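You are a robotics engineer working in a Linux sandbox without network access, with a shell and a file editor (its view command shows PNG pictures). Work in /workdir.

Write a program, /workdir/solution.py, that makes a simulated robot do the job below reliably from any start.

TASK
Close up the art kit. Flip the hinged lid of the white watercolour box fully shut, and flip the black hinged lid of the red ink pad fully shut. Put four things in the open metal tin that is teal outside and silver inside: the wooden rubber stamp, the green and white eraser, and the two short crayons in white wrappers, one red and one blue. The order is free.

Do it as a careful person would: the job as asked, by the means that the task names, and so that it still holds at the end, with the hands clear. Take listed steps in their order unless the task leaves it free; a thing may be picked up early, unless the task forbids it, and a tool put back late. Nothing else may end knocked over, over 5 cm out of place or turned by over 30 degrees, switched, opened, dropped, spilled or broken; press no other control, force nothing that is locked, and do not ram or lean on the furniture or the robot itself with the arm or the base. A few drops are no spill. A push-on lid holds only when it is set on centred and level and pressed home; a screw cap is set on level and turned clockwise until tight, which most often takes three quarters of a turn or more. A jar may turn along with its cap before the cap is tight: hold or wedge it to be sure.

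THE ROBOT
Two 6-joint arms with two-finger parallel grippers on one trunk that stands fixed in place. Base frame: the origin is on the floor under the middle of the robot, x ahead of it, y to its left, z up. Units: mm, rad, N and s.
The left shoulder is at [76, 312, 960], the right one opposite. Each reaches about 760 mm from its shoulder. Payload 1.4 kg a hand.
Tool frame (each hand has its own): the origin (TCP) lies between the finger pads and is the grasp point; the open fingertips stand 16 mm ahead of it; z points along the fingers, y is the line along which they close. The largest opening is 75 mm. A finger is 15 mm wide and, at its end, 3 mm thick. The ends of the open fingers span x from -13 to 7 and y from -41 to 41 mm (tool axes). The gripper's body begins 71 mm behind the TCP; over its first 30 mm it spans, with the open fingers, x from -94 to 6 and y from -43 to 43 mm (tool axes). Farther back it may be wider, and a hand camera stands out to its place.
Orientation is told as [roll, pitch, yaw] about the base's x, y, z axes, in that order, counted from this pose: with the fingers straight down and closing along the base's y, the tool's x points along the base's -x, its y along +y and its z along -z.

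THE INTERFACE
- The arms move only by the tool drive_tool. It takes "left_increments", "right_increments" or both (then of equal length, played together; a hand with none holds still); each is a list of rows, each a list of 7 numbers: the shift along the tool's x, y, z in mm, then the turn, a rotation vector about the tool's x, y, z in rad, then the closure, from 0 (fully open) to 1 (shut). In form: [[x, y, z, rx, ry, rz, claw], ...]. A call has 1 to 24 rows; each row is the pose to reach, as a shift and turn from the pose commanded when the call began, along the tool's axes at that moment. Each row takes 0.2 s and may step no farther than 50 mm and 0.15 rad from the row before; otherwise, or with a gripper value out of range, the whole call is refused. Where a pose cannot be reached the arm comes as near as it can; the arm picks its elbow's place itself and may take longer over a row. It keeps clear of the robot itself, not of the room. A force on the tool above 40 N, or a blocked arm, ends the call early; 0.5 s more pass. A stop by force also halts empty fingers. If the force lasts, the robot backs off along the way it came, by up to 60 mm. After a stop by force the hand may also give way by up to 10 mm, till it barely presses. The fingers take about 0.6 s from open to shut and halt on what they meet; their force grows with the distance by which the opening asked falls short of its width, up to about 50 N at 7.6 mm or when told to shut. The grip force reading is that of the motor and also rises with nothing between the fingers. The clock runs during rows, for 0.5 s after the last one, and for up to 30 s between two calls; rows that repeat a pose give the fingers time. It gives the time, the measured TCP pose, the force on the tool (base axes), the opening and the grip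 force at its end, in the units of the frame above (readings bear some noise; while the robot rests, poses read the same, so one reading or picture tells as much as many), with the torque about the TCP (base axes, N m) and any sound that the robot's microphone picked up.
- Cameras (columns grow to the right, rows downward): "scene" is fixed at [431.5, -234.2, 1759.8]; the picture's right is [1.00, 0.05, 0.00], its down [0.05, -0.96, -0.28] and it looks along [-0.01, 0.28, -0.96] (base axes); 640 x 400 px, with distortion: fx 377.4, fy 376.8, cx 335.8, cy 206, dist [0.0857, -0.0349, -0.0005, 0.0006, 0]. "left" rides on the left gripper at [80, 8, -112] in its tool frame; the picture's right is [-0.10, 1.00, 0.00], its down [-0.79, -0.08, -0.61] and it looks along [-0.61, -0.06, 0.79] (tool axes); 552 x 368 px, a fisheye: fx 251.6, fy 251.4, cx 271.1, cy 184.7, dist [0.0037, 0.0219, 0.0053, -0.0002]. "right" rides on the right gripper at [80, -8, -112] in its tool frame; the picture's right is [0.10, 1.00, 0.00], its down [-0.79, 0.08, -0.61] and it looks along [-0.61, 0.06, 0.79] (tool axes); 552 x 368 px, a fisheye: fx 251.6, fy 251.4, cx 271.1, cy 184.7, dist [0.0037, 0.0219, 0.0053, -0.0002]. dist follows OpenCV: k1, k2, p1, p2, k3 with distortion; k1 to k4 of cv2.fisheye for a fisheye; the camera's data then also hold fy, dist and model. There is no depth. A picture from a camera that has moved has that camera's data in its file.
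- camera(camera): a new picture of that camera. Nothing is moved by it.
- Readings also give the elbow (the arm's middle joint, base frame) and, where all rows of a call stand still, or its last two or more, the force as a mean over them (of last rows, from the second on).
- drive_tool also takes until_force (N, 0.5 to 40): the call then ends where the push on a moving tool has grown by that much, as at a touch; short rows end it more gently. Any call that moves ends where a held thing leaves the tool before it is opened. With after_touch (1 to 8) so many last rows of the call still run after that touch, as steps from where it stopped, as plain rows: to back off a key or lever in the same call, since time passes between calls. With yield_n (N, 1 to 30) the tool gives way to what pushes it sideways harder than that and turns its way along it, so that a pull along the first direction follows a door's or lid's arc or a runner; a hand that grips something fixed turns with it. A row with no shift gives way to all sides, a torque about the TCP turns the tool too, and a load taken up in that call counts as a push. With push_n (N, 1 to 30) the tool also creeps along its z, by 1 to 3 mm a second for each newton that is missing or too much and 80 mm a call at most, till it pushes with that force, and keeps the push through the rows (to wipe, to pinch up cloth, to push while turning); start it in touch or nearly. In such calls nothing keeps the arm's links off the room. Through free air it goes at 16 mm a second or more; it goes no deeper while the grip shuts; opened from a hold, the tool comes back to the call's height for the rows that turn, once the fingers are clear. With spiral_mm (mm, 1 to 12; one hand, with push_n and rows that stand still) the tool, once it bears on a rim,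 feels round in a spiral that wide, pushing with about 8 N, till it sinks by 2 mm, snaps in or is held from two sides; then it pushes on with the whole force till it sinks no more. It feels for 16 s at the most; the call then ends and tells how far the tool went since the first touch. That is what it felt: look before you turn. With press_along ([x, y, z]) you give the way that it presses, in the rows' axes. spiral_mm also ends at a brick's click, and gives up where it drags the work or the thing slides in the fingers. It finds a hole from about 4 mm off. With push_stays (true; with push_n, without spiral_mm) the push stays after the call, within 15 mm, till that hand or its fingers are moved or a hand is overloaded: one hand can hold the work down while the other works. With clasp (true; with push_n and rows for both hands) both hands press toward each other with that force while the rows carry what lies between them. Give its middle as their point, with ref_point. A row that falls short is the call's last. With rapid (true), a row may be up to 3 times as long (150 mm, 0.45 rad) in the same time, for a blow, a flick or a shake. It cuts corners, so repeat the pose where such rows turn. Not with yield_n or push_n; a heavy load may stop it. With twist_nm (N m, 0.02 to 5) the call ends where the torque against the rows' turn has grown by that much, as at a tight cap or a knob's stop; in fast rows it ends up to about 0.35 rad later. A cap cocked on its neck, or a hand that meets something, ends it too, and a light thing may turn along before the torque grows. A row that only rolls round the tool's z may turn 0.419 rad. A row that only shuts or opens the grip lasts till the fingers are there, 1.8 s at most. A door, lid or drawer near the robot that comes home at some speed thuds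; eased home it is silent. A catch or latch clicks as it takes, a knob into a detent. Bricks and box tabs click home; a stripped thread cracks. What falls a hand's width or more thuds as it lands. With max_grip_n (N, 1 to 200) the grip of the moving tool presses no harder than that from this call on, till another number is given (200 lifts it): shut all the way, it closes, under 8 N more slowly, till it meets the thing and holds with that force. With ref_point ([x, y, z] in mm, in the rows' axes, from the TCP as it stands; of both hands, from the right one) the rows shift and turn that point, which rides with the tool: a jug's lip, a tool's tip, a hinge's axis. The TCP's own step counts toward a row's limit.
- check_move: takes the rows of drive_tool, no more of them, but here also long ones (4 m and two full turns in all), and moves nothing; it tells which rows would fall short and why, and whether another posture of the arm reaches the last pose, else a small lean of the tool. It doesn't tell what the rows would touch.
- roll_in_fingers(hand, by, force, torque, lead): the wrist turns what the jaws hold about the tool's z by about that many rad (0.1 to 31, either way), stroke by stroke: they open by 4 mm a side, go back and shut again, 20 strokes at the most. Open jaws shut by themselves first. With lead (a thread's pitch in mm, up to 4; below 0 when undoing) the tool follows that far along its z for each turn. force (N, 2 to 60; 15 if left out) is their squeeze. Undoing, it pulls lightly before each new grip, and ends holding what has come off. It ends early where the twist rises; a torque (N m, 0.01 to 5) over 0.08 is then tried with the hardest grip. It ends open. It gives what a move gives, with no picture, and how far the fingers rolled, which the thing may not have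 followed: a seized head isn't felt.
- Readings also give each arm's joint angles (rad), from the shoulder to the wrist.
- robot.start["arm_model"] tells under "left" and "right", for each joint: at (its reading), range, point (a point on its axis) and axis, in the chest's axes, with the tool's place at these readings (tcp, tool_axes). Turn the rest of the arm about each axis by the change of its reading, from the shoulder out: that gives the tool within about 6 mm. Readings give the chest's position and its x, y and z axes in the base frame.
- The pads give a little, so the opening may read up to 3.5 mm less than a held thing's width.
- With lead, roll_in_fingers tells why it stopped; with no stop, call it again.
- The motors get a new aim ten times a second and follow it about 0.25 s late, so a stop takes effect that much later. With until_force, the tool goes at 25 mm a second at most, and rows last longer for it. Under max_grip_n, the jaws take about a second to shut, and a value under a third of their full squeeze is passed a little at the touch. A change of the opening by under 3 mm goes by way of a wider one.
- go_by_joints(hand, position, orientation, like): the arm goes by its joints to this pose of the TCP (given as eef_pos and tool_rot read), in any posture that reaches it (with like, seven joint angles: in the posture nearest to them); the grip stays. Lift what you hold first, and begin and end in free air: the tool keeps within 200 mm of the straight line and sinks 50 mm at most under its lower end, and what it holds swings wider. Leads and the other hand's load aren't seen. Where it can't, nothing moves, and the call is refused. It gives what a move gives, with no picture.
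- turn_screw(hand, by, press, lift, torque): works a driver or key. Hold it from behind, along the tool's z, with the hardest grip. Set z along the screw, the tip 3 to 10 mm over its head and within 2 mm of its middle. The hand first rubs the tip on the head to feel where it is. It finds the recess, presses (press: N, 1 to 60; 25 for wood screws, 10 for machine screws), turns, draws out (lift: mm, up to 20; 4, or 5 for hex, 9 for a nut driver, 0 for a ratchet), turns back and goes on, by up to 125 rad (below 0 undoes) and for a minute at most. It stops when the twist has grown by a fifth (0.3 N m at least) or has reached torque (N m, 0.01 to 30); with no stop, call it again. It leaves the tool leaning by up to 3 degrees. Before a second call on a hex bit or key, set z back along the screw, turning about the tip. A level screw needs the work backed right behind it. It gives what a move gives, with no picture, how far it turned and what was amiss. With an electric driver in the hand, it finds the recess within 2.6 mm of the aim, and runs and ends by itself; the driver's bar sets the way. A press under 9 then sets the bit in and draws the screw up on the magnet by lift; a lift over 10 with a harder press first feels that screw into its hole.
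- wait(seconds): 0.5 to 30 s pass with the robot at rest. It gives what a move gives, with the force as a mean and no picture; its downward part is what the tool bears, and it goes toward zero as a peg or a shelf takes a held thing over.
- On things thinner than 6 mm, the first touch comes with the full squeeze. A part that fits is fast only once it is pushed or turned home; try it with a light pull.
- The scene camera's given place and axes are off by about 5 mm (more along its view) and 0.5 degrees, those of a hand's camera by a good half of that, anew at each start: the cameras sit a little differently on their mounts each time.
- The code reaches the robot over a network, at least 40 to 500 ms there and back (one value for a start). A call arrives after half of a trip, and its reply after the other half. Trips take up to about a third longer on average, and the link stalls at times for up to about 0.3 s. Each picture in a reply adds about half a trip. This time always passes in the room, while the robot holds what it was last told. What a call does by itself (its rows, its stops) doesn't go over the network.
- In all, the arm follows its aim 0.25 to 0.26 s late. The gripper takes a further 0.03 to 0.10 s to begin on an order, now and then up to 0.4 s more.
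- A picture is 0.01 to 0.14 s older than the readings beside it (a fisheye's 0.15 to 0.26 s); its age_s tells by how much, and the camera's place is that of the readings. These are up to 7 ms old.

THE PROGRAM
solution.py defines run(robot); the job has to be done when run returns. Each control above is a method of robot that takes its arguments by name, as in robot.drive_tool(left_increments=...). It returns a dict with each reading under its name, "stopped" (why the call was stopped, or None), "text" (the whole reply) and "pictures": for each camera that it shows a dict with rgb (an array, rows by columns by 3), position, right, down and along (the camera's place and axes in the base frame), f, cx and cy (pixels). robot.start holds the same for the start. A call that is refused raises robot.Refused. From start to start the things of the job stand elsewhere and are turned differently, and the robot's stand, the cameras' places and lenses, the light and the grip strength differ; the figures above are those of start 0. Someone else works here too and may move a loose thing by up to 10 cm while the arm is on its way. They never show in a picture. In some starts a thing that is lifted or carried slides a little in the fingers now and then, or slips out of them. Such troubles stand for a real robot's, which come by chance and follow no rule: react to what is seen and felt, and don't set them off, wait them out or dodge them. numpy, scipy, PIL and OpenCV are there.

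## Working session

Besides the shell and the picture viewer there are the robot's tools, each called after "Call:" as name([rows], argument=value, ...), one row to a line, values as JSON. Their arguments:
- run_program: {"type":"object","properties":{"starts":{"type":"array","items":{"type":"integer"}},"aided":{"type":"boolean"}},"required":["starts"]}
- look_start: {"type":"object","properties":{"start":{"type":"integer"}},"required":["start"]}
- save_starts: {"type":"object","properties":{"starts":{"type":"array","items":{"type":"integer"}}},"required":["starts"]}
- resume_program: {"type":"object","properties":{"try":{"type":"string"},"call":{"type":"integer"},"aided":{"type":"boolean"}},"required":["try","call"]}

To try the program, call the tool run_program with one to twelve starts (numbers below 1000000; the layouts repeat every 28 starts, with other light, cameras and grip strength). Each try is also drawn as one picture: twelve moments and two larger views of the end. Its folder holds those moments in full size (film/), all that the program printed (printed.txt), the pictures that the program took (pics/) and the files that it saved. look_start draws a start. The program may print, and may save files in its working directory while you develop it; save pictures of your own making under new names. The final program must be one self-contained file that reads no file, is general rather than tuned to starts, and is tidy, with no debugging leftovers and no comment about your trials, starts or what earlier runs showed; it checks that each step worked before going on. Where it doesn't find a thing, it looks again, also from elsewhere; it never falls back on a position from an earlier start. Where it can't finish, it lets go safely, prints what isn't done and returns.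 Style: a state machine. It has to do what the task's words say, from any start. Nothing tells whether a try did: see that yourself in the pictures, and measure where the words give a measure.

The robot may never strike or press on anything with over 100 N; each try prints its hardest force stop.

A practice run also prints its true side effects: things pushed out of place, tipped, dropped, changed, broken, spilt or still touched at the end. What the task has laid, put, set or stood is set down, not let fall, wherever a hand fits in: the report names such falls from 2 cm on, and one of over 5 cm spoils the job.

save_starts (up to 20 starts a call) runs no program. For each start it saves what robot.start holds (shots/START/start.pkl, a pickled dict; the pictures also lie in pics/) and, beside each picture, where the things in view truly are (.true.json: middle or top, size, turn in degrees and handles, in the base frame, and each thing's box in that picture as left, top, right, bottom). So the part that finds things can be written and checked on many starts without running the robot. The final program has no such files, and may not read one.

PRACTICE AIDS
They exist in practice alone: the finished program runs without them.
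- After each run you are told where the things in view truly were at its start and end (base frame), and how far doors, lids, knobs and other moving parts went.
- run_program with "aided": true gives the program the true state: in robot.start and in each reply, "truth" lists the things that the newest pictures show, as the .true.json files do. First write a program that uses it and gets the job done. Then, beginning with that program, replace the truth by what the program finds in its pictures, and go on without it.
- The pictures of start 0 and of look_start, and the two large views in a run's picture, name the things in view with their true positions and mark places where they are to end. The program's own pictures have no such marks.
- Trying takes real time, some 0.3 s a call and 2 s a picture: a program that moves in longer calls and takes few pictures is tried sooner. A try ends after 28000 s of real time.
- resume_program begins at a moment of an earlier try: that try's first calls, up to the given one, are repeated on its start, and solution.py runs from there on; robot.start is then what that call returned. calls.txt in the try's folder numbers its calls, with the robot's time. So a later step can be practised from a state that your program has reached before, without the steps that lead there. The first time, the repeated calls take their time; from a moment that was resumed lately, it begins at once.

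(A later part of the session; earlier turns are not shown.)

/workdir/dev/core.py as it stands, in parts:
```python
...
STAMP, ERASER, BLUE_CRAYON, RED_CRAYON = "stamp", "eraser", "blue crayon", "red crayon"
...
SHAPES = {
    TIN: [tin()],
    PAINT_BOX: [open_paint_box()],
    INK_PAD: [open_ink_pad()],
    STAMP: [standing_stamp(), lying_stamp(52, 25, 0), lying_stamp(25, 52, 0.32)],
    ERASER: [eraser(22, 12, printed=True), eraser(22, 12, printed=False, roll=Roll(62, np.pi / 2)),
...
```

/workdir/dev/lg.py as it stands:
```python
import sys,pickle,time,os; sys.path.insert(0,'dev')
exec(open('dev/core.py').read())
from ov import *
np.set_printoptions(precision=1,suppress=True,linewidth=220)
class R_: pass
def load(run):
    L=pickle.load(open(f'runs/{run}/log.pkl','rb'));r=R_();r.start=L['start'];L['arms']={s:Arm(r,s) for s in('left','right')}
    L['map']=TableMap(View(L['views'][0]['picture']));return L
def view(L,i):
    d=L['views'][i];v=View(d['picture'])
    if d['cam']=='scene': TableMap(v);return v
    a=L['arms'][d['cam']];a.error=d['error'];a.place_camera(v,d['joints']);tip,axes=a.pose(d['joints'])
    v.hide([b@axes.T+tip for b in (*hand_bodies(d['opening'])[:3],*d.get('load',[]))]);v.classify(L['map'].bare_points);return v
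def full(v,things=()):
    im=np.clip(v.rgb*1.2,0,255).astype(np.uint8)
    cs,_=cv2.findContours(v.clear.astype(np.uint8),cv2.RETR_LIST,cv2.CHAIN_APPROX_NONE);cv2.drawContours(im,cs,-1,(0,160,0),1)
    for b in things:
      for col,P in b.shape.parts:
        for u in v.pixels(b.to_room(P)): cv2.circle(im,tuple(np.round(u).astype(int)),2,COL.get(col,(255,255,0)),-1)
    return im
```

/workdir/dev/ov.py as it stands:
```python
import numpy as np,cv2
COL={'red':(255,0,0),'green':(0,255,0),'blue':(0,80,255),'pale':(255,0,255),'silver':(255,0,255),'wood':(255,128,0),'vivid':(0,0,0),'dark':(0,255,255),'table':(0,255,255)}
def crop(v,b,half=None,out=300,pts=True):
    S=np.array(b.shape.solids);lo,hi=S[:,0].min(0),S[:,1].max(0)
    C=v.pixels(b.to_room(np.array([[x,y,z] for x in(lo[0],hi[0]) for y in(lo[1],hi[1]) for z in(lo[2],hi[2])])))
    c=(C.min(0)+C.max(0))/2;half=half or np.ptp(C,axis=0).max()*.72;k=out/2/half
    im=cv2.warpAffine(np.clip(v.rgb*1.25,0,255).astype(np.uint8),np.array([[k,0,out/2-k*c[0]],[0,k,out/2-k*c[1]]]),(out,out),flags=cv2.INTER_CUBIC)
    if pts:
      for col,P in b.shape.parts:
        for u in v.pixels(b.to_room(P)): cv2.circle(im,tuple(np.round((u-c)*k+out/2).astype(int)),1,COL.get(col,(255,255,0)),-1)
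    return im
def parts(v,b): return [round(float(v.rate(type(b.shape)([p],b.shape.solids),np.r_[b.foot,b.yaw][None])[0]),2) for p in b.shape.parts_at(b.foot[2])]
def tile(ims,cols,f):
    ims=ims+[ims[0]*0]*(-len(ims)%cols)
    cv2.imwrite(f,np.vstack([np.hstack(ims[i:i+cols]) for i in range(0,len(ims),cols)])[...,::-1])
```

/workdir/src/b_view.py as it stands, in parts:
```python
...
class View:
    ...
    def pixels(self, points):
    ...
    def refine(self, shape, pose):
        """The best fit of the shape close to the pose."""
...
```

Call:
run_program(starts=[60,62,65,66,67,68,69,70,71,72,73,74], aided=true)

```text
start 60: the program ran to its end; ended at 275 s after 124 calls; force stops 0; side effects: none; picture: runs/019_start60/film.png
truly, at the start (base frame, mm): paint box lid middle [529.0, 220.0, 792.0], turned to 95.0 degrees (shut 0.0, open 180.0); ink pad lid middle [530.0, -308.0, 793.0], turned to 100.1 degrees (shut 0.0, open 180.0); rubber stamp middle [360.0, 140.0, 784.0], turned -94.0 degrees; tin top [470.0, -22.0, 754.0], turned -175.0 degrees; eraser middle [367.0, -380.0, 756.0], turned 28.0 degrees; crayon middle [357.0, 244.0, 754.0], turned -167.0 degrees; crayon middle [475.0, -221.0, 754.0], turned 100.0 degrees; pencil tin middle [470.0, -22.0, 778.0], turned -175.0 degrees; ink pad middle [530.0, -356.0, 756.0], turned 0.0 degrees; box of watercolours middle [486.0, 220.0, 756.0], turned -90.0 degrees; tangerine pencil middle [626.0, -346.0, 754.0], turned -88.0 degrees; mulberry pencil middle [616.0, -22.0, 754.0], turned -91.0 degrees; magenta pencil middle [652.0, -338.0, 754.0], turned -91.0 degrees; rose pink pencil middle [678.0, -330.0, 754.0], turned -87.0 degrees; fuchsia pencil middle [636.0, -6.0,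 754.0], turned -89.0 degrees; carmine pencil middle [657.0, -20.0, 754.0], turned -92.0 degrees
truly, at the end (base frame, mm): paint box lid middle [487.0, 220.0, 764.0], turned to -0.0 degrees (shut 0.0, open 180.0); ink pad lid middle [531.0, -359.0, 764.0], turned to -0.0 degrees (shut 0.0, open 180.0); rubber stamp middle [406.0, 14.0, 788.0], turned -107.0 degrees; tin top [470.0, -22.0, 754.0], turned -175.0 degrees; eraser middle [413.0, -69.0, 760.0], turned 5.0 degrees; crayon middle [475.0, 23.0, 758.0], turned 140.0 degrees; crayon middle [484.0, -66.0, 758.0], turned -129.0 degrees; ink pad middle [531.0, -359.0, 756.0], turned 1.0 degrees
truly, parts that move: paint box lid turns from 0 (shut) to 180 (open) degrees: 95 at the start, -0 to 95 on the way, -0 at the end; ink pad lid turns from 0 (shut) to 180 (open) degrees: 100.1 at the start, -0 to 100.1 on the way, -0 at the end; swatch book cover turns from 0 (shut) to 185 (open) degrees: -0 at the start, -0 to -0 on the way, -0 at the end

start 62: the program ran to its end; ended at 486 s after 186 calls; force stops 0; side effects: none; picture: runs/019_start62/film.png
truly, at the start (base frame, mm): paint box lid middle [529.0, 320.0, 792.0], turned to 95.0 degrees (shut 0.0, open 180.0); ink pad lid middle [530.0, -208.0, 793.0], turned to 100.1 degrees (shut 0.0, open 180.0); rubber stamp middle [335.0, 294.0, 784.0], turned 91.0 degrees; tin top [447.0, 79.0, 754.0], turned 87.0 degrees; eraser middle [518.0, -112.0, 756.0], turned 156.0 degrees; crayon middle [358.0, 391.0, 754.0], turned -168.0 degrees; crayon middle [344.0, -188.0, 754.0], turned 82.0 degrees; pencil tin middle [447.0, 79.0, 778.0], turned 87.0 degrees; box of watercolours middle [486.0, 320.0, 756.0], turned -90.0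 degrees; ink pad middle [530.0, -256.0, 756.0], turned 0.0 degrees; mulberry pencil middle [616.0, 78.0, 754.0], turned -91.0 degrees
truly, at the end (base frame, mm): paint box lid middle [486.0, 320.0, 764.0], turned to -0.0 degrees (shut 0.0, open 180.0); ink pad lid middle [532.0, -258.0, 764.0], turned to -0.0 degrees (shut 0.0, open 180.0); rubber stamp middle [392.0, 81.0, 788.0], turned 87.0 degrees; tin top [449.0, 77.0, 754.0], turned 87.0 degrees; eraser middle [416.0, 22.0, 760.0], turned -138.0 degrees; crayon middle [401.0, 141.0, 758.0], turned 132.0 degrees; crayon middle [477.0, 12.0, 758.0], turned 42.0 degrees; box of watercolours middle [486.0, 320.0, 756.0], turned -90.0 degrees
truly, parts that move: paint box lid turns from 0 (shut) to 180 (open) degrees: 95 at the start, -0 to 95 on the way, -0 at the end; ink pad lid turns from 0 (shut) to 180 (open) degrees: 100.1 at the start, -0 to 100.1 on the way, -0 at the end; swatch book cover turns from 0 (shut) to 185 (open) degrees: -0 at the start, -0 to -0 on the way, -0 at the end

start 65: the program ran to its end; ended at 263 s after 129 calls; force stops 0; side effects: none; picture: runs/019_start65/film.png
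truly, at the start (base frame, mm): paint box lid middle [629.0, 270.0, 792.0], turned to 95.0 degrees (shut 0.0, open 180.0); ink pad lid middle [630.0, -258.0, 793.0], turned to 100.1 degrees (shut 0.0, open 180.0); rubber stamp middle [441.0, 328.0, 784.0], turned -116.0 degrees; tin top [562.0, 14.0, 754.0], turned 172.0 degrees; eraser middle [532.0, -209.0, 756.0], turned -180.0 degrees; crayon middle [486.0, 440.0, 754.0], turned 106.0 degrees; crayon middle [512.0, -320.0, 754.0], turned 113.0 degrees; pencil tin middle [562.0, 14.0, 778.0], turned 172.0 degrees; ink pad middle [630.0, -306.0, 756.0], turned 0.0 degrees
truly, at the end (base frame, mm): paint box lid middle [587.0, 270.0, 764.0], turned to -0.0 degrees (shut 0.0, open 180.0); ink pad lid middle [631.0, -310.0, 764.0], turned to -0.0 degrees (shut 0.0, open 180.0); rubber stamp middle [494.0, 67.0, 788.0], turned -121.0 degrees; tin top [562.0, 14.0, 754.0], turned 172.0 degrees; eraser middle [546.0, 14.0, 760.0], turned -120.0 degrees; crayon middle [506.0, -24.0, 758.0], turned 150.0 degrees; crayon middle [588.0, 5.0, 758.0], turned -120.0 degrees
truly, parts that move: paint box lid turns from 0 (shut) to 180 (open) degrees: 95 at the start, -0 to 95 on the way, -0 at the end; ink pad lid turns from 0 (shut) to 180 (open) degrees: 100.1 at the start, -0 to 100.1 on the way, -0 at the end; binder clip's jaw turns from 0 (shut) to 40 (open) degrees: -0 at the start, -0 to -0 on the way, -0 at the end; swatch book cover turns from 0 (shut) to 185 (open) degrees: -0 at the start, -0 to -0 on the way, -0 at the end

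start 66: the program ran to its end; ended at 316 s after 133 calls; force stops 0; side effects: none; picture: runs/019_start66/film.png
truly, at the start (base frame, mm): paint box lid middle [579.0, 320.0, 792.0], turned to 95.0 degrees (shut 0.0, open 180.0); ink pad lid middle [580.0, -208.0, 793.0], turned to 100.1 degrees (shut 0.0, open 180.0); rubber stamp middle [533.0, 204.0, 784.0], turned 171.0 degrees; tin top [510.0, 34.0, 754.0], turned -176.0 degrees; eraser middle [513.0, -160.0, 756.0], turned -46.0 degrees; crayon middle [420.0, 332.0, 754.0], turned -78.0 degrees; crayon middle [482.0, -101.0, 754.0], turned -175.0 degrees; pencil tin middle [510.0, 34.0, 778.0], turned -176.0 degrees; box of watercolours middle [536.0, 320.0, 756.0], turned -90.0 degrees; ink pad middle [580.0, -256.0, 756.0], turned 0.0 degrees
truly, at the end (base frame, mm): paint box lid middle [537.0, 320.0, 764.0], turned to -0.0 degrees (shut 0.0, open 180.0); ink pad lid middle [582.0, -258.0, 764.0], turned to -0.0 degrees (shut 0.0, open 180.0); rubber stamp middle [444.0, 74.0, 788.0], turned 116.0 degrees; tin top [510.0, 34.0, 754.0], turned -176.0 degrees; eraser middle [512.0, 17.0, 760.0], turned 26.0 degrees; crayon middle [448.0, 0.0, 758.0], turned -42.0 degrees; crayon middle [515.0, 77.0, 758.0], turned -176.0 degrees
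truly, parts that move: paint box lid turns from 0 (shut) to 180 (open) degrees: 95 at the start, -0 to 95 on the way, -0 at the end; ink pad lid turns from 0 (shut) to 180 (open) degrees: 100.1 at the start, -0 to 100.1 on the way, -0 at the end; swatch book cover turns from 0 (shut) to 185 (open) degrees: -0 at the start, -0 to -0 on the way, -0 at the end

start 67: the program ran to its end; ended at 269 s after 141 calls; force stops 0; side effects: none; picture: runs/019_start67/film.png
truly, at the start (base frame, mm): paint box lid middle [579.0, 220.0, 792.0], turned to 95.0 degrees (shut 0.0, open 180.0); ink pad lid middle [580.0, -308.0, 793.0], turned to 100.1 degrees (shut 0.0, open 180.0); rubber stamp middle [457.0, 183.0, 784.0], turned -51.0 degrees; tin top [507.0, -62.0, 754.0], turned -94.0 degrees; eraser middle [431.0, -263.0, 756.0], turned -53.0 degrees; crayon middle [402.0, 279.0, 754.0], turned -122.0 degrees; crayon middle [425.0, -347.0, 754.0], turned -178.0 degrees; pencil tin middle [507.0, -62.0, 778.0], turned -94.0 degrees; box of watercolours middle [536.0, 220.0, 756.0], turned -90.0 degrees; ink pad middle [580.0, -356.0, 756.0], turned 0.0 degrees; mulberry pencil middle [666.0, -22.0, 754.0], turned -91.0 degrees
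truly, at the end (base frame, mm): paint box lid middle [536.0, 220.0, 764.0], turned to -0.0 degrees (shut 0.0, open 180.0); ink pad lid middle [581.0, -358.0, 764.0], turned to -0.0 degrees (shut 0.0, open 180.0); rubber stamp middle [467.0, 1.0, 788.0], turned -71.0 degrees; tin top [507.0, -62.0, 754.0], turned -94.0 degrees; eraser middle [459.0, -119.0, 760.0], turned -2.0 degrees; crayon middle [469.0, -75.0, 758.0], turned 177.0 degrees; crayon middle [529.0, -126.0, 758.0], turned -138.0 degrees
truly, parts that move: paint box lid turns from 0 (shut) to 180 (open) degrees: 95 at the start, -0 to 95 on the way, -0 at the end; ink pad lid turns from 0 (shut) to 180 (open) degrees: 100.1 at the start, -0 to 100.1 on the way, -0 at the end; swatch book cover turns from 0 (shut) to 185 (open) degrees: -0 at the start, -0 to -0 on the way, -0 at the end

start 68: the program ran to its end; ended at 295 s after 129 calls; force stops 0; side effects: none; picture: runs/019_start68/film.png
truly, at the start (base frame, mm): paint box lid middle [579.0, 220.0, 792.0], turned to 95.0 degrees (shut 0.0, open 180.0); ink pad lid middle [580.0, -308.0, 793.0], turned to 100.1 degrees (shut 0.0, open 180.0); rubber stamp middle [413.0, 109.0, 784.0], turned 66.0 degrees; tin top [520.0, -50.0, 754.0], turned -90.0 degrees; eraser middle [456.0, -218.0, 756.0], turned -106.0 degrees; crayon middle [461.0, 379.0, 754.0], turned -104.0 degrees; crayon middle [419.0, -372.0, 754.0], turned 99.0 degrees; pencil tin middle [520.0, -50.0, 778.0], turned -90.0 degrees; box of watercolours middle [536.0, 220.0, 756.0], turned -90.0 degrees; ink pad middle [580.0, -356.0, 756.0], turned 0.0 degrees
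truly, at the end (base frame, mm): paint box lid middle [536.0, 220.0, 764.0], turned to -0.0 degrees (shut 0.0, open 180.0); ink pad lid middle [585.0, -360.0, 764.0], turned to -0.0 degrees (shut 0.0, open 180.0); rubber stamp middle [478.0, 10.0, 788.0], turned 90.0 degrees; tin top [520.0, -50.0, 754.0], turned -90.0 degrees; eraser middle [533.0, -66.0, 760.0], turned -157.0 degrees; crayon middle [475.0, -86.0, 758.0], turned 135.0 degrees; crayon middle [549.0, -113.0, 758.0], turned -135.0 degrees
truly, parts that move: paint box lid turns from 0 (shut) to 180 (open) degrees: 95 at the start, -0 to 95 on the way, -0 at the end; ink pad lid turns from 0 (shut) to 180 (open) degrees: 100.1 at the start, -0 to 100.1 on the way, -0 at the end; swatch book cover turns from 0 (shut) to 185 (open) degrees: -0 at the start, -0 to -0 on the way, -0 at the end

start 69: the program ran to its end; ended at 241 s after 128 calls; force stops 0; side effects: none; picture: runs/019_start69/film.png
truly, at the start (base frame, mm): paint box lid middle [579.0, 270.0, 792.0], turned to 95.0 degrees (shut 0.0, open 180.0); ink pad lid middle [580.0, -258.0, 793.0], turned to 100.1 degrees (shut 0.0, open 180.0); rubber stamp middle [473.0, 151.0, 784.0], turned 157.0 degrees; tin top [467.0, -13.0, 754.0], turned -83.0 degrees; eraser middle [475.0, -310.0, 756.0], turned 144.0 degrees; crayon middle [417.0, 322.0, 754.0], turned 39.0 degrees; crayon middle [514.0, -221.0, 754.0], turned 165.0 degrees; pencil tin middle [467.0, -13.0, 778.0], turned -83.0 degrees; box of watercolours middle [536.0, 270.0, 756.0], turned -90.0 degrees; ink pad middle [580.0, -306.0, 756.0], turned 0.0 degrees
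truly, at the end (base frame, mm): paint box lid middle [536.0, 270.0, 764.0], turned to -0.0 degrees (shut 0.0, open 180.0); ink pad lid middle [581.0, -309.0, 764.0], turned to -0.0 degrees (shut 0.0, open 180.0); rubber stamp middle [416.0, 38.0, 788.0], turned 52.0 degrees; tin top [467.0, -13.0, 754.0], turned -83.0 degrees; eraser middle [484.0, -18.0, 760.0], turned -150.0 degrees; crayon middle [423.0, -36.0, 758.0], turned -38.0 degrees; crayon middle [500.0, -78.0, 758.0], turned -151.0 degrees
truly, parts that move: paint box lid turns from 0 (shut) to 180 (open) degrees: 95 at the start, -0 to 95 on the way, -0 at the end; ink pad lid turns from 0 (shut) to 180 (open) degrees: 100.1 at the start, -0 to 100.1 on the way, -0 at the end; swatch book cover turns from 0 (shut) to 185 (open) degrees: -0 at the start, -0 to -0 on the way, -0 at the end

start 70: the program ran to its end; ended at 272 s after 126 calls; force stops 0; side effects: none; picture: runs/019_start70/film.png
truly, at the start (base frame, mm): paint box lid middle [579.0, 270.0, 792.0], turned to 95.0 degrees (shut 0.0, open 180.0); ink pad lid middle [580.0, -258.0, 793.0], turned to 100.1 degrees (shut 0.0, open 180.0); rubber stamp middle [401.0, 296.0, 784.0], turned 159.0 degrees; tin top [487.0, 26.0, 754.0], turned -64.0 degrees; eraser middle [463.0, -165.0, 756.0], turned -16.0 degrees; crayon middle [438.0, 437.0, 754.0], turned -127.0 degrees; crayon middle [465.0, -288.0, 754.0], turned 36.0 degrees; pencil tin middle [487.0, 26.0, 778.0], turned -64.0 degrees; box of watercolours middle [536.0, 270.0, 756.0], turned -90.0 degrees
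truly, at the end (base frame, mm): paint box lid middle [537.0, 270.0, 764.0], turned to -0.0 degrees (shut 0.0, open 180.0); ink pad lid middle [581.0, -309.0, 764.0], turned to -0.0 degrees (shut 0.0, open 180.0); rubber stamp middle [423.0, 64.0, 788.0], turned 119.0 degrees; tin top [487.0, 26.0, 754.0], turned -64.0 degrees; eraser middle [466.0, -4.0, 760.0], turned -41.0 degrees; crayon middle [487.0, 78.0, 758.0], turned 162.0 degrees; crayon middle [539.0, -17.0, 758.0], turned 49.0 degrees
truly, parts that move: paint box lid turns from 0 (shut) to 180 (open) degrees: 95 at the start, -0 to 95 on the way, -0 at the end; ink pad lid turns from 0 (shut) to 180 (open) degrees: 100.1 at the start, -0 to 100.1 on the way, -0 at the end; swatch book cover turns from 0 (shut) to 185 (open) degrees: -0 at the start, -0 to -0 on the way, -0 at the end

start 71: the program ran to its end; ended at 269 s after 133 calls; force stops 0; side effects: none; picture: runs/019_start71/film.png
truly, at the start (base frame, mm): paint box lid middle [629.0, 270.0, 792.0], turned to 95.0 degrees (shut 0.0, open 180.0); ink pad lid middle [630.0, -258.0, 793.0], turned to 100.1 degrees (shut 0.0, open 180.0); rubber stamp middle [454.0, 230.0, 784.0], turned 122.0 degrees; tin top [570.0, 0.0, 754.0], turned -90.0 degrees; eraser middle [487.0, -298.0, 756.0], turned 14.0 degrees; crayon middle [535.0, 446.0, 754.0], turned 91.0 degrees; crayon middle [448.0, -112.0, 754.0], turned 97.0 degrees; pencil tin middle [570.0, 0.0, 778.0], turned -90.0 degrees; box of watercolours middle [586.0, 270.0, 756.0], turned -90.0 degrees
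truly, at the end (base frame, mm): paint box lid middle [587.0, 270.0, 764.0], turned to -0.0 degrees (shut 0.0, open 180.0); ink pad lid middle [632.0, -312.0, 764.0], turned to -0.0 degrees (shut 0.0, open 180.0); rubber stamp middle [526.0, 57.0, 788.0], turned 92.0 degrees; tin top [570.0, 0.0, 754.0], turned -90.0 degrees; eraser middle [585.0, -36.0, 760.0], turned 0.0 degrees; crayon middle [524.0, -30.0, 758.0], turned -67.0 degrees; crayon middle [578.0, 34.0, 758.0], turned 113.0 degrees
truly, parts that move: paint box lid turns from 0 (shut) to 180 (open) degrees: 95 at the start, -0 to 95 on the way, -0 at the end; ink pad lid turns from 0 (shut) to 180 (open) degrees: 100.1 at the start, -0 to 100.1 on the way, -0 at the end; swatch book cover turns from 0 (shut) to 185 (open) degrees: -0 at the start, -0 to -0 on the way, -0 at the end

start 72: the program ran to its end; ended at 278 s after 135 calls; force stops 0; side effects: none; picture: runs/019_start72/film.png
truly, at the start (base frame, mm): paint box lid middle [529.0, 270.0, 792.0], turned to 95.0 degrees (shut 0.0, open 180.0); ink pad lid middle [530.0, -258.0, 793.0], turned to 100.1 degrees (shut 0.0, open 180.0); rubber stamp middle [346.0, 208.0, 784.0], turned -87.0 degrees; tin top [470.0, 0.0, 754.0], turned -90.0 degrees; eraser middle [538.0, -190.0, 756.0], turned 74.0 degrees; crayon middle [345.0, 409.0, 754.0], turned 71.0 degrees; crayon middle [347.0, -132.0, 754.0], turned 83.0 degrees; pencil tin middle [470.0, 0.0, 778.0], turned -90.0 degrees; ink pad middle [530.0, -306.0, 756.0], turned 0.0 degrees; mulberry pencil middle [616.0, 28.0, 754.0], turned -91.0 degrees; box of watercolours middle [486.0, 270.0, 756.0], turned -90.0 degrees; fuchsia pencil middle [636.0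, 44.0, 754.0], turned -89.0 degrees; carmine pencil middle [657.0, 30.0, 754.0], turned -92.0 degrees; tangerine pencil middle [626.0, -296.0, 754.0], turned -88.0 degrees; magenta pencil middle [652.0, -288.0, 754.0], turned -91.0 degrees; white pencil middle [678.0, 50.0, 754.0], turned -90.0 degrees
truly, at the end (base frame, mm): paint box lid middle [486.0, 270.0, 764.0], turned to -0.0 degrees (shut 0.0, open 180.0); ink pad lid middle [532.0, -310.0, 764.0], turned to -0.0 degrees (shut 0.0, open 180.0); rubber stamp middle [412.0, 59.0, 788.0], turned -90.0 degrees; tin top [470.0, 0.0, 754.0], turned -90.0 degrees; eraser middle [443.0, -38.0, 760.0], turned 1.0 degrees; crayon middle [483.0, 59.0, 758.0], turned -22.0 degrees; crayon middle [513.0, -31.0, 758.0], turned 68.0 degrees; box of watercolours middle [486.0, 270.0, 756.0], turned -90.0 degrees
truly, parts that move: paint box lid turns from 0 (shut) to 180 (open) degrees: 95 at the start, -0 to 95 on the way, -0 at the end; ink pad lid turns from 0 (shut) to 180 (open) degrees: 100.1 at the start, -0 to 100.1 on the way, -0 at the end; swatch book cover turns from 0 (shut) to 185 (open) degrees: -0 at the start, -0 to -0 on the way, -0 at the end

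start 73: the program ran to its end; ended at 354 s after 144 calls; force stops 0; side effects: none; picture: runs/019_start73/film.png
truly, at the start (base frame, mm): paint box lid middle [579.0, 270.0, 792.0], turned to 95.0 degrees (shut 0.0, open 180.0); ink pad lid middle [580.0, -258.0, 793.0], turned to 100.1 degrees (shut 0.0, open 180.0); rubber stamp middle [417.0, 204.0, 784.0], turned -43.0 degrees; tin top [520.0, 0.0, 754.0], turned -90.0 degrees; eraser middle [400.0, -207.0, 756.0], turned 57.0 degrees; crayon middle [408.0, 454.0, 754.0], turned -61.0 degrees; crayon middle [384.0, -66.0, 754.0], turned -81.0 degrees; pencil tin middle [520.0, 0.0, 778.0], turned -90.0 degrees; ink pad middle [580.0, -306.0, 756.0], turned 0.0 degrees; tangerine pencil middle [676.0, -296.0, 754.0], turned -88.0 degrees; box of watercolours middle [536.0, 270.0, 756.0], turned -90.0 degrees; magenta pencil middle [702.0, -288.0, 754.0], turned -91.0 degrees; mulberry pencil middle [666.0, 28.0, 754.0], turned -91.0 degrees; rose pink pencil middle [728.0, -280.0, 754.0], turned -87.0 degrees; fuchsia pencil middle [687.0, 44.0, 754.0], turned -89.0 degrees
truly, at the end (base frame, mm): paint box lid middle [538.0, 270.0, 764.0], turned to -0.0 degrees (shut 0.0, open 180.0); ink pad lid middle [581.0, -309.0, 764.0], turned to -0.0 degrees (shut 0.0, open 180.0); rubber stamp middle [473.0, 59.0, 788.0], turned -67.0 degrees; tin top [520.0, 0.0, 754.0], turned -90.0 degrees; eraser middle [475.0, -57.0, 760.0], turned -22.0 degrees; crayon middle [485.0, -15.0, 758.0], turned -45.0 degrees; crayon middle [562.0, -49.0, 758.0], turned -135.0 degrees
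truly, parts that move: paint box lid turns from 0 (shut) to 180 (open) degrees: 95 at the start, -0 to 95 on the way, -0 at the end; ink pad lid turns from 0 (shut) to 180 (open) degrees: 100.1 at the start, -0 to 100.1 on the way, -0 at the end; swatch book cover turns from 0 (shut) to 185 (open) degrees: -0 at the start, -0 to -0 on the way, -0 at the end

start 74: the program ran to its end; ended at 353 s after 171 calls; force stops 0; side effects: none; picture: runs/019_start74/film.png
truly, at the start (base frame, mm): paint box lid middle [579.0, 320.0, 792.0], turned to 95.0 degrees (shut 0.0, open 180.0); ink pad lid middle [580.0, -208.0, 793.0], turned to 100.1 degrees (shut 0.0, open 180.0); rubber stamp middle [406.0, 233.0, 784.0], turned 164.0 degrees; tin top [499.0, 76.0, 754.0], turned 4.0 degrees; eraser middle [523.0, -153.0, 756.0], turned -36.0 degrees; crayon middle [446.0, 328.0, 754.0], turned 138.0 degrees; crayon middle [398.0, -130.0, 754.0], turned -51.0 degrees; pencil tin middle [499.0, 76.0, 778.0], turned 4.0 degrees; box of watercolours middle [536.0, 320.0, 756.0], turned -90.0 degrees; ink pad middle [580.0, -256.0, 756.0], turned 0.0 degrees
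truly, at the end (base frame, mm): paint box lid middle [538.0, 320.0, 764.0], turned to -0.0 degrees (shut 0.0, open 180.0); ink pad lid middle [583.0, -258.0, 764.0], turned to -0.0 degrees (shut 0.0, open 180.0); rubber stamp middle [438.0, 115.0, 788.0], turned 115.0 degrees; tin top [499.0, 76.0, 754.0], turned 4.0 degrees; eraser middle [494.0, 76.0, 760.0], turned 72.0 degrees; crayon middle [482.0, 28.0, 758.0], turned 161.0 degrees; crayon middle [540.0, 67.0, 758.0], turned 71.0 degrees
truly, parts that move: paint box lid turns from 0 (shut) to 180 (open) degrees: 95 at the start, 0 to 95 on the way, -0 at the end; ink pad lid turns from 0 (shut) to 180 (open) degrees: 100.1 at the start, -0 to 100.1 on the way, -0 at the end; swatch book cover turns from 0 (shut) to 185 (open) degrees: -0 at the start, -0 to -0 on the way, -0 at the end
```

```bash
cd /workdir && python3 dev/sm.py 019 | cut -c1-400
```

```text
== 019_start60

stamp@3: sta .99(-6,-1) sta .96(-6,0) g[-10 0 -34.3] w21.2 T-2.9 sta .99(-7,-1)
paint @26: pai .99(-8,-2) {thud} T3.8
blue c@39: blu 1(-1,-1) blu 1(-1,-1) g[-10 0 12.9] T6.8 w6.8 <mv13 sv9> T4.7 blu .98(-5,-2)
ink pa@62: ink .98(-8,0) fl.85 {thud} T-0.0
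eraser@76: era 1(-7,1) era 1(-8,1) g[-10 0 27.5] T-0.1 w21.4 T0.2 era 1(-6,-2)
red cr@100: red 1(-6,-3) red 1(-6,-4) g[-10 0 -80.1] T-0.0 w6.8 T-0.0 red .92(-5,1) END t=274 cpu=52 {Both lids are shut and all four things are in the tin.} {}
== 019_start62

stamp@3: <mv13 sv2> {v3 stamp NOT FOUND 0.69} {stamp: not where it was thought to be} RECOVER@5 sta .79(147,67)
stamp@7: sta2 .84(136,20) {stamp: cannot be reached as it lies} RECOVER@9 sta .80(147,67)
stamp@11: sta2 .85(138,20) {stamp: cannot be reached as it lies} RECOVER@13 sta .80(147,67)
paint @15: pai .99(3,4) {thud} T-0.8 sta .75(309,-50)
blue c@28: blu 1(10,4) blu 1(10,4) g[-10 0 11.5] T0.7 w6.8 T0.1 blu 1(8,3) sta .75(309,-50)
ink pa@51: ink .99(6,6) fl.85 {thud} T-1.6 sta .74(309,-50)
eraser@66: era 1(6,6) era 1(5,6) g[-10 0 -23.8] T-1.1 w21.4 T-2.5 era 1(6,5) sta .74(309,-50)
red cr@91: red 1(7,5) red 1(6,6) g[-10 8 81.8] T-1.2 w6.5 T-1.8 red 1(6,4) sta .74(309,-50) SEARCH@116 sta2 .83(-16,-273) sta .85(-19,-286)
stamp@121: sta2 .85(-61,-474) sta2 .85(-18,-406) sta2 .74(-20,-390) {v35 stamp NOT FOUND 0.72} {stamp: not where it was thought to be} RECOVER@129 sta2 .74(-16,-267)
stamp@133: sta2 .91(-39,-381) sta1 .78(-50,-501) {stamp: cannot be reached as it lies} RECOVER@138 sta .74(309,-50)
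stamp@141: {v40 stamp NOT FOUND 0.69} {stamp: not where it was thought to be} RECOVER@143 SEARCH@145 sta2 .85(-17,-142) sta2 .83(-16,-213) sta .77(8,2) sta2 .84(14,-39) sta .80(-18,-269) sta .87(-21,-152)
stamp@158: sta .98(5,3) sta 1(6,3) sta 1(6,4) g[-10 0 1.3] w22.4 T-2.0 sta 1(5,6) END t=486 cpu=187 {Both lids are shut and all four things are in the tin.} {}
== 019_start65

stamp@3: sta .99(-3,-17) sta .99(-4,-18) g[-10 -0 5.4] w21.8 T-1.0 sta .99(-1,-18)
paint @26: pai .99(-4,-17) {thud} T3.5
blue c@40: blu 1(-2,-22) blu 1(-2,-22) g[-20 0 -73.7] T1.1 w6.9 T4.2 blu .99(4,-21)
ink pa@65: ink 1(4,-24) fl.84 {thud} T2.4
eraser@79: era 1(0,-22) era 1(0,-22) g[-20 0 1.3] T-0.5 w21.4 T1.3 era 1(-2,-20)
red cr@103: red .98(4,-29) red .98(4,-29) g[-30 -0 -66.1] T-1.5 w6.8 T1.0 red 1(2,-15) END t=263 cpu=46 {Both lids are shut and all four things are in the tin.} {}
== 019_start66

stamp@3: sta .99(14,0) sta .99(14,-1) g[-10 0 20.8] w21.2 T-5.8 sta 1(12,0)
paint @26: pai .99(12,0) {thud} T3.4
blue c@40: blu 1(13,0) blu 1(13,-1) g[-10 0 -78.6] T3.3 w6.7 T4.2 blu .99(11,0)
ink pa@65: ink .99(11,-1) fl.85 {thud} T-4.6
eraser@80: era 1(10,1) era 1(10,1) g[-20 0 -46.3] T-5.4 w21.4 T-4.8 era 1(12,0)
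red cr@106: red 1(16,1) red 1(16,2) g[-20 15 5.1] T-2.8 w6.9 T-6.6 red 1(16,0) END t=315 cpu=51 {Both lids are shut and all four things are in the tin.} {}
== 019_start67

stamp@3: <mv14 sv1> sta 1(-4,-9) sta 1(-4,-9) g[-10 0 -20.6] w22.3 T-2.6 sta .99(-1,-7)
paint @28: pai .99(-6,-8) {thud} T-1.4
blue c@42: blu 1(-2,-6) blu 1(-1,-6) g[-20 0 58.] T0.1 w0.0 {blue crayon: the fingers shut to 0 mm} RECOVER@50 blu .97(-3,-7)
blue c@53: blu .99(-2,-4) blu .99(-1,-4) g[-20 0 58.9] T-1.0 w6.7 T-0.3 <mv3 sv8> blu .95(-2,-7)
ink pa@77: ink .98(-2,-6) fl.86 {thud} T-2.1
eraser@91: era 1(-2,-5) era 1(-3,-5) g[-10 0 -52.4] T-2.8 w21.4 T-4.0 era 1(-2,-5)
red cr@117: red 1(2,-5) red 1(2,-5) g[-10 0 2.2] T-2.1 w6.8 T-3.5 red .92(-1,-4) END t=269 cpu=51 {Both lids are shut and all four things are in the tin.} {}
== 019_start68

stamp@3: <mv18 sv4> sta .99(-2,-12) sta .99(-2,-13) g[-10 0 -53.3] w21.6 T0.3 sta .99(-2,-15)
paint @26: pai .99(-4,-14) {thud} T0.7
blue c@40: blu 1(-2,-11) blu 1(-1,-11) g[-20 0 75.6] T1.7 w6.9 T3.6 blu 1(2,-16)
ink pa@65: ink .99(0,-16) fl.86 {thud} T9.9
eraser@79: era 1(-1,-16) era 1(-1,-16) g[-20 0 74.6] T8.6 w21.4 T7.1 era 1(-1,-14)
red cr@103: red 1(0,-20) red 1(0,-20) g[-10 0 -81.1] T8.1 w6.8 T8.6 red 1(-1,-14) END t=295 cpu=57 {Both lids are shut and all four things are in the tin.} {}
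== 019_start69

stamp@3: <mv17 sv1> sta .99(-3,-12) sta 1(-3,-12) g[-10 0 66.7] w21.8 T-6.5 sta .99(-3,-10)
paint @26: pai .99(-5,-13) {thud} T-0.5
blue c@40: blu 1(-2,-13) blu 1(-2,-12) g[-10 0 38.4] T-1.3 w6.8 T-0.5 blu .99(-3,-10)
ink pa@64: ink .98(-3,-11) fl.85 {thud} T-3.2
eraser@79: era 1(-2,-10) era 1(-2,-10) g[-10 0 -35.6] T-3.0 w21.4 T-3.8 era 1(-3,-10)
red cr@104: red 1(1,-11) red 1(1,-11) g[-10 0 -14.9] T-3.1 w6.8 T1.3 red .83(0,-7) END t=241 cpu=47 {Both lids are shut and all four things are in the tin.} {}
== 019_start70

stamp@3: sta .99(-2,0) sta .99(-1,-1) g[-10 0 7.8] w22.1 T-2.1 sta 1(-4,-2)
paint @25: pai .99(-3,-2) {thud} T-3.7
blue c@40: blu 1(2,3) blu .99(2,4) g[-10 0 52.1] T-1.6 w6.8 T-0.9 blu .95(0,-4)
ink pa@64: <mv19 sv2> ink .98(-4,-8) fl.84 {thud} T-0.2
eraser@78: era 1(-6,-5) era 1(-6,-5) g[2 8 -16.2] T0.1 w22.1 T0.4 era 1(-4,-4)
red cr@101: red 1(-5,-6) red 1(-5,-5) g[-20 0 35.6] T-0.9 w6.8 <mv2 sv6> T1.0 red 1(-4,-5) END t=271 cpu=48 {Both lids are shut and all four things are in the tin.} {}
== 019_start71

stamp@3: sta .99(4,3) sta .99(4,3) g[-10 0 0.6] w21.8 T-4.8 sta .99(8,7)
paint @27: pai .99(2,4) {thud} T0.1
blue c@41: blu 1(3,4) blu 1(3,4) g[-20 0 91.7] T0.0 w6.7 T-0.1 blu 1(8,6)
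ink pa@67: ink 1(9,9) fl.84 {thud} T1.9
eraser@81: era 1(9,8) era 1(9,8) g[-30 0 14.8] T1.9 w21.4 T5.1 era 1(7,6)
red cr@105: red .99(9,10) UNCAL red 1(5,15) g[-10 22 -82.9] T1.6 w6.7 <mv16 sv5> T-0.3 red 1(7,6) END t=269 cpu=52 {Both lids are shut and all four things are in the tin.} {}
== 019_start72

stamp@3: sta 1(16,4) sta 1(16,4) g[-10 0 2.6] w22.0 T-3.0 sta 1(15,4)
paint @26: pai .99(15,5) {thud} T-0.9
blue c@40: blu 1(16,6) blu 1(15,6) g[-10 0 70.7] T1.7 w6.8 T2.6 blu 1(18,4)
ink pa@63: ink .99(20,0) fl.84 {thud} T-4.8
eraser@78: era 1(18,1) era .96(2,-12) era 1(19,1) era 1(19,0) era 1(18,1) g[-30 0 68.6] T-3.4 w21.3 T-0.0 era 1(18,1)
red cr@110: red .98(18,3) red .98(17,4) g[-30 0 82.7] T-2.2 w6.6 T-1.0 red 1(18,2) END t=278 cpu=64 {Both lids are shut and all four things are in the tin.} {}
== 019_start73

stamp@3: sta .99(8,2) sta 1(8,2) g[-10 0 -13.6] w22.0 T-3.3 sta .99(10,3)
paint @27: pai .98(7,4) {thud} T2.7
blue c@40: blu 1(8,5) blu 1(8,5) g[-20 0 -61.] T-0.0 w0.0 {blue crayon: the fingers shut to 0 mm} RECOVER@48 blu .92(7,8)
blue c@51: blu 1(9,5) blu 1(9,5) g[-20 0 -60.7] T1.7 w6.8 T1.1 blu 1(9,3)
ink pa@76: ink 1(11,-2) fl.85 {thud} T-4.6
eraser@91: era 1(7,-1) era 1(8,-2) g[-20 0 57.4] T-5.5 w21.2 T-4.6 era 1(9,1)
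red cr@117: UNCAL red .99(4,7) UNCAL red .96(4,10) g[-20 -8 98.4] T-3.4 w6.8 T-5.1 red .99(13,4) END t=353 cpu=59 {Both lids are shut and all four things are in the tin.} {}
== 019_start74

stamp@3: sta .99(0,7) sta 1(0,8) g[-10 0 14.4] w23.1 T-2.6 sta .99(-1,8)
paint @27: pai .99(-3,6) {thud} T-6.3
blue c@42: blu 1(3,4) blu 1(3,3) g[-10 0 -42.4] T-4.8 w0.8 {blue crayon: the fingers shut to 1 mm} RECOVER@52 blu .86(1,4)
blue c@55: blu .95(3,2) blu .99(4,2) g[-30 0 -42.9] T-3.5 w6.7 T-4.3 blu .95(2,8)
ink pa@80: ink .99(-2,12) fl.85 {thud} T-3.4
eraser@95: era 1(-2,12) era 1(-2,12) g[-20 0 -36.5] T-0.7 w21.4 T-1.2 era 1(0,8)
red cr@121: red 1(1,10) red 1(2,10) g[-30 0 -51.3] T-2.0 w6.9 UNCAL {v29 RIM NOT SEEN} {red crayon: the tin seems to have moved} RECOVER@134 T-1.8
red cr@145: red 1(1,9) red 1(1,9) g[-30 0 -51.5] T-1.0 w6.7 UNCAL {v33 RIM NOT SEEN} T1.3 UNCAL red 1(3,23) END t=353 cpu=79 {Both lids are shut and all four things are in the tin.} {}
```

```bash
cd /workdir && export OMP_NUM_THREADS=1 OPENBLAS_NUM_THREADS=1; grep -E "stamp|search" runs/019_start62/printed.txt | cut -c1-170 | head -70; python3 - <<'E'
import sys; sys.path.insert(0,'dev')
from lg import *
L=load('019_start62')
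v=view(L,0)
im=v.picture['rgb']
u=v.pixels(np.array([340,297,780.])).astype(int);print(u)
c=cv2.resize(im[u[1]-30:u[1]+30,u[0]-30:u[0]+30],(400,400),interpolation=cv2.INTER_CUBIC)
w=cv2.resize((v.colours['wood'][u[1]-30:u[1]+30,u[0]-30:u[0]+30]*255).astype(np.uint8),(400,400),interpolation=cv2.INTER_NEAREST)
out=np.vstack([np.hstack([c,np.dstack([w]*3),np.zeros((400,480,3),np.uint8)]),cv2.resize(im,(1280,800))])
cv2.imwrite('dev/m1.png',out[...,::-1])
sh=SHAPES[STAMP][0]
b=v.refine(sh,np.array([340,297,750,np.radians(91)]));print(b.foot,b.score,parts(v,b))
E
```

```text
    v2 stamp/0 0.74 (best 0.74 stay 0.71) [645.7 243.8 750. ] 32 true-diff [310.7 -50.2] -59 tilt 0 by 0.74/0.67/0.73
[3] t=4 cpu=11 choose stamp 
[3] t=4 cpu=13 view_thing stamp 
    v3 stamp NOT FOUND 0.69
stamp: not where it was thought to be
[5] t=20 cpu=14 recover stamp 
[5] t=20 cpu=14 survey stamp 
    v4 stamp/0 0.79 (best 0.79 stay 0.62) [481.6 361.  762. ] 179 true-diff [146.6  67. ] 88 tilt 0 by 0.79/0.71/0.73
[7] t=25 cpu=20 choose stamp 
[7] t=25 cpu=21 view_thing stamp 
    v5 stamp/2 0.84 (best 0.84 stay 0.72) [471.5 314.5 762. ] 86 true-diff [136.5  20.5] -5 tilt 0 by 0.72/0.70/0.84
stamp: cannot be reached as it lies
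[9] t=36 cpu=25 recover stamp 
[9] t=36 cpu=25 survey stamp 
    v6 stamp/0 0.80 (best 0.80 stay 0.62) [481.7 361.1 762. ] 179 true-diff [146.7  67.1] 88 tilt 0 by 0.80/0.71/0.73
[11] t=42 cpu=31 choose stamp 
[11] t=42 cpu=32 view_thing stamp 
    v7 stamp/2 0.85 (best 0.85 stay 0.72) [472.7 314.  762. ] 94 true-diff [137.7  20. ] 3 tilt 0 by 0.69/0.71/0.85
stamp: cannot be reached as it lies
[13] t=52 cpu=36 recover stamp 
[13] t=52 cpu=36 survey stamp 
    v8 stamp/0 0.80 (best 0.80 stay 0.65) [481.6 361.1 762. ] 180 true-diff [146.6  67.1] 89 tilt 0 by 0.80/0.71/0.73
    v11 stamp/0 0.75 (best 0.75 stay 0.72) [644.1 244.1 750. ] 230 true-diff [309.1 -49.9] 139 tilt 0 by 0.75/0.67/0.73
    v16 stamp/0 0.75 (best 0.75 stay 0.74) [644.2 244.  750. ] 230 true-diff [309.2 -50. ] 139 tilt 0 by 0.75/0.67/0.74
    v19 stamp/0 0.74 (best 0.74 stay 0.74) [643.9 244.3 750. ] 50 true-diff [308.9 -49.7] -41 tilt 0 by 0.74/0.67/0.74
    v24 stamp/0 0.74 (best 0.74 stay 0.73) [644.3 244.2 750. ] 230 true-diff [309.3 -49.8] 139 tilt 0 by 0.74/0.67/0.73
    v29 stamp/0 0.74 (best 0.74 stay 0.74) [644.1 244.4 750. ] 229 true-diff [309.1 -49.6] 138 tilt 0 by 0.74/0.67/0.74
[116] t=270 cpu=92 search stamp 
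    v30 stamp/2 0.83 (best 0.83 stay 0.43) [318.7  20.9 750. ] 278 true-diff [ -16.3 -273.1] -173 tilt 0 by 0.75/0.65/0.83
    v31 stamp/0 0.85 (best 0.85 stay 0.43) [315.9   7.5 750. ] 272 true-diff [ -19.1 -286.5] -179 tilt 0 by 0.85/0.77/0.83
[121] t=303 cpu=105 choose stamp 
[121] t=303 cpu=107 view_thing stamp 
    v32 stamp/2 0.85 (best 0.85 stay 0.50) [ 274.  -179.5  750. ] 63 true-diff [ -61.  -473.5] -28 tilt 0 by 0.60/0.83/0.85
    v33 stamp/2 0.85 (best 0.85 stay 0.83) [ 316.5 -112.5  750. ] 274 true-diff [ -18.5 -406.5] -177 tilt 0 by 0.81/0.84/0.85
    v34 stamp/2 0.74 (best 0.75 stay 0.70) [314.7 -96.2 750. ] 124 true-diff [ -20.3 -390.2] 33 tilt 0 by 0.75/0.61/0.74
    v35 stamp NOT FOUND 0.72
stamp: not where it was thought to be
[129] t=327 cpu=119 recover stamp 
[129] t=327 cpu=119 survey stamp 
    v36 stamp/2 0.74 (best 0.74 stay 0.72) [318.5  26.9 750. ] 277 true-diff [ -16.5 -267.1] -174 tilt 0 by 0.74/0.68/0.74
[133] t=337 cpu=125 choose stamp 
[133] t=337 cpu=125 view_thing stamp 
    v37 stamp/2 0.91 (best 0.91 stay 0.91) [295.7 -87.  750. ] 279 true-diff [ -39.3 -381. ] -172 tilt 0 by 0.89/0.66/0.91
    v38 stamp/1 0.78 (best 0.78 stay 0.70) [ 285.5 -207.4  750. ] 297 true-diff [ -49.5 -501.4] -154 tilt 0 by 0.71/0.78/0.71
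stamp: cannot be reached as it lies
[138] t=355 cpu=130 recover stamp 
[138] t=355 cpu=130 survey stamp 
    v39 stamp/0 0.74 (best 0.74 stay 0.74) [643.9 244.1 750. ] 50 true-diff [308.9 -49.9] -41 tilt 0 by 0.74/0.67/0.74
[141] t=363 cpu=134 choose stamp 
[141] t=363 cpu=135 view_thing stamp 
    v40 stamp NOT FOUND 0.69
stamp: not where it was thought to be
[143] t=372 cpu=136 recover stamp 
[143] t=372 cpu=136 survey stamp 
[145] t=377 cpu=142 search stamp 
    v42 stamp/2 0.85 (best 0.85 stay 0.51) [318.2 151.9 750. ] 88 true-diff [ -16.8 -142.1] -3 tilt 0 by 0.73/0.75/0.85
    v43 stamp/2 0.83 (best 0.83 stay 0.43) [319.1  81.3 750. ] 208 true-diff [ -15.9 -212.7] 117 tilt 0 by 0.78/0.66/0.83
    v44 stamp/0 0.77 (best 0.78 stay 0.51) [342.6 296.5 750. ] 82 true-diff [7.6 2.5] -9 tilt 0 by 0.77/0.71/0.78
    v45 stamp/2 0.84 (best 0.84 stay 0.84) [349.2 255.1 750. ] 97 true-diff [ 14.2 -38.9] 6 tilt 0 by 0.71/0.63/0.84
    v46 stamp/0 0.80 (best 0.81 stay 0.41) [317.3  25.  750. ] 81 true-diff [ -17.7 -269. ] -10 tilt 0 by 0.80/0.65/0.81
    v47 stamp/0 0.87 (best 0.87 stay 0.51) [313.6 141.5 750. ] 85 true-diff [ -21.4 -152.5] -6 tilt 0 by 0.87/0.77/0.80
[158] t=438 cpu=175 choose stamp 
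[158] t=438 cpu=176 view_thing stamp 
    v48 stamp/0 0.98 (best 0.98 stay 0.49) [340.1 296.8 750. ] 277 true-diff [5.1 2.8] -174 tilt 0 by 0.98/0.84/0.89
    v49 stamp/0 1.00 (best 1.00 stay 1.00) [341.4 297.4 750. ] 271 true-diff [6.4 3.4] -180 tilt 0 by 1.00/0.00/0.00
    v50 stamp/0 1.00 (best 1.00 stay 1.00) [340.9 297.8 750. ] 271 true-diff [5.9 3.8] -180 tilt 0 by 1.00/0.00/0.00
[164] t=454 cpu=184 grip stamp [-10.    0.    1.3] [-0.  -3.3 29. ] 53
[169] t=463 cpu=184 carry stamp open 22.4
[171] t=466 cpu=185 set_down stamp open 22.4
[177] t=476 cpu=185 check_tin stamp 
[401 299]
[338.8 297.9 750. ] 0.5027057067079798 [1.0, 0.99, 0.08, 0.57, 0.72]
```

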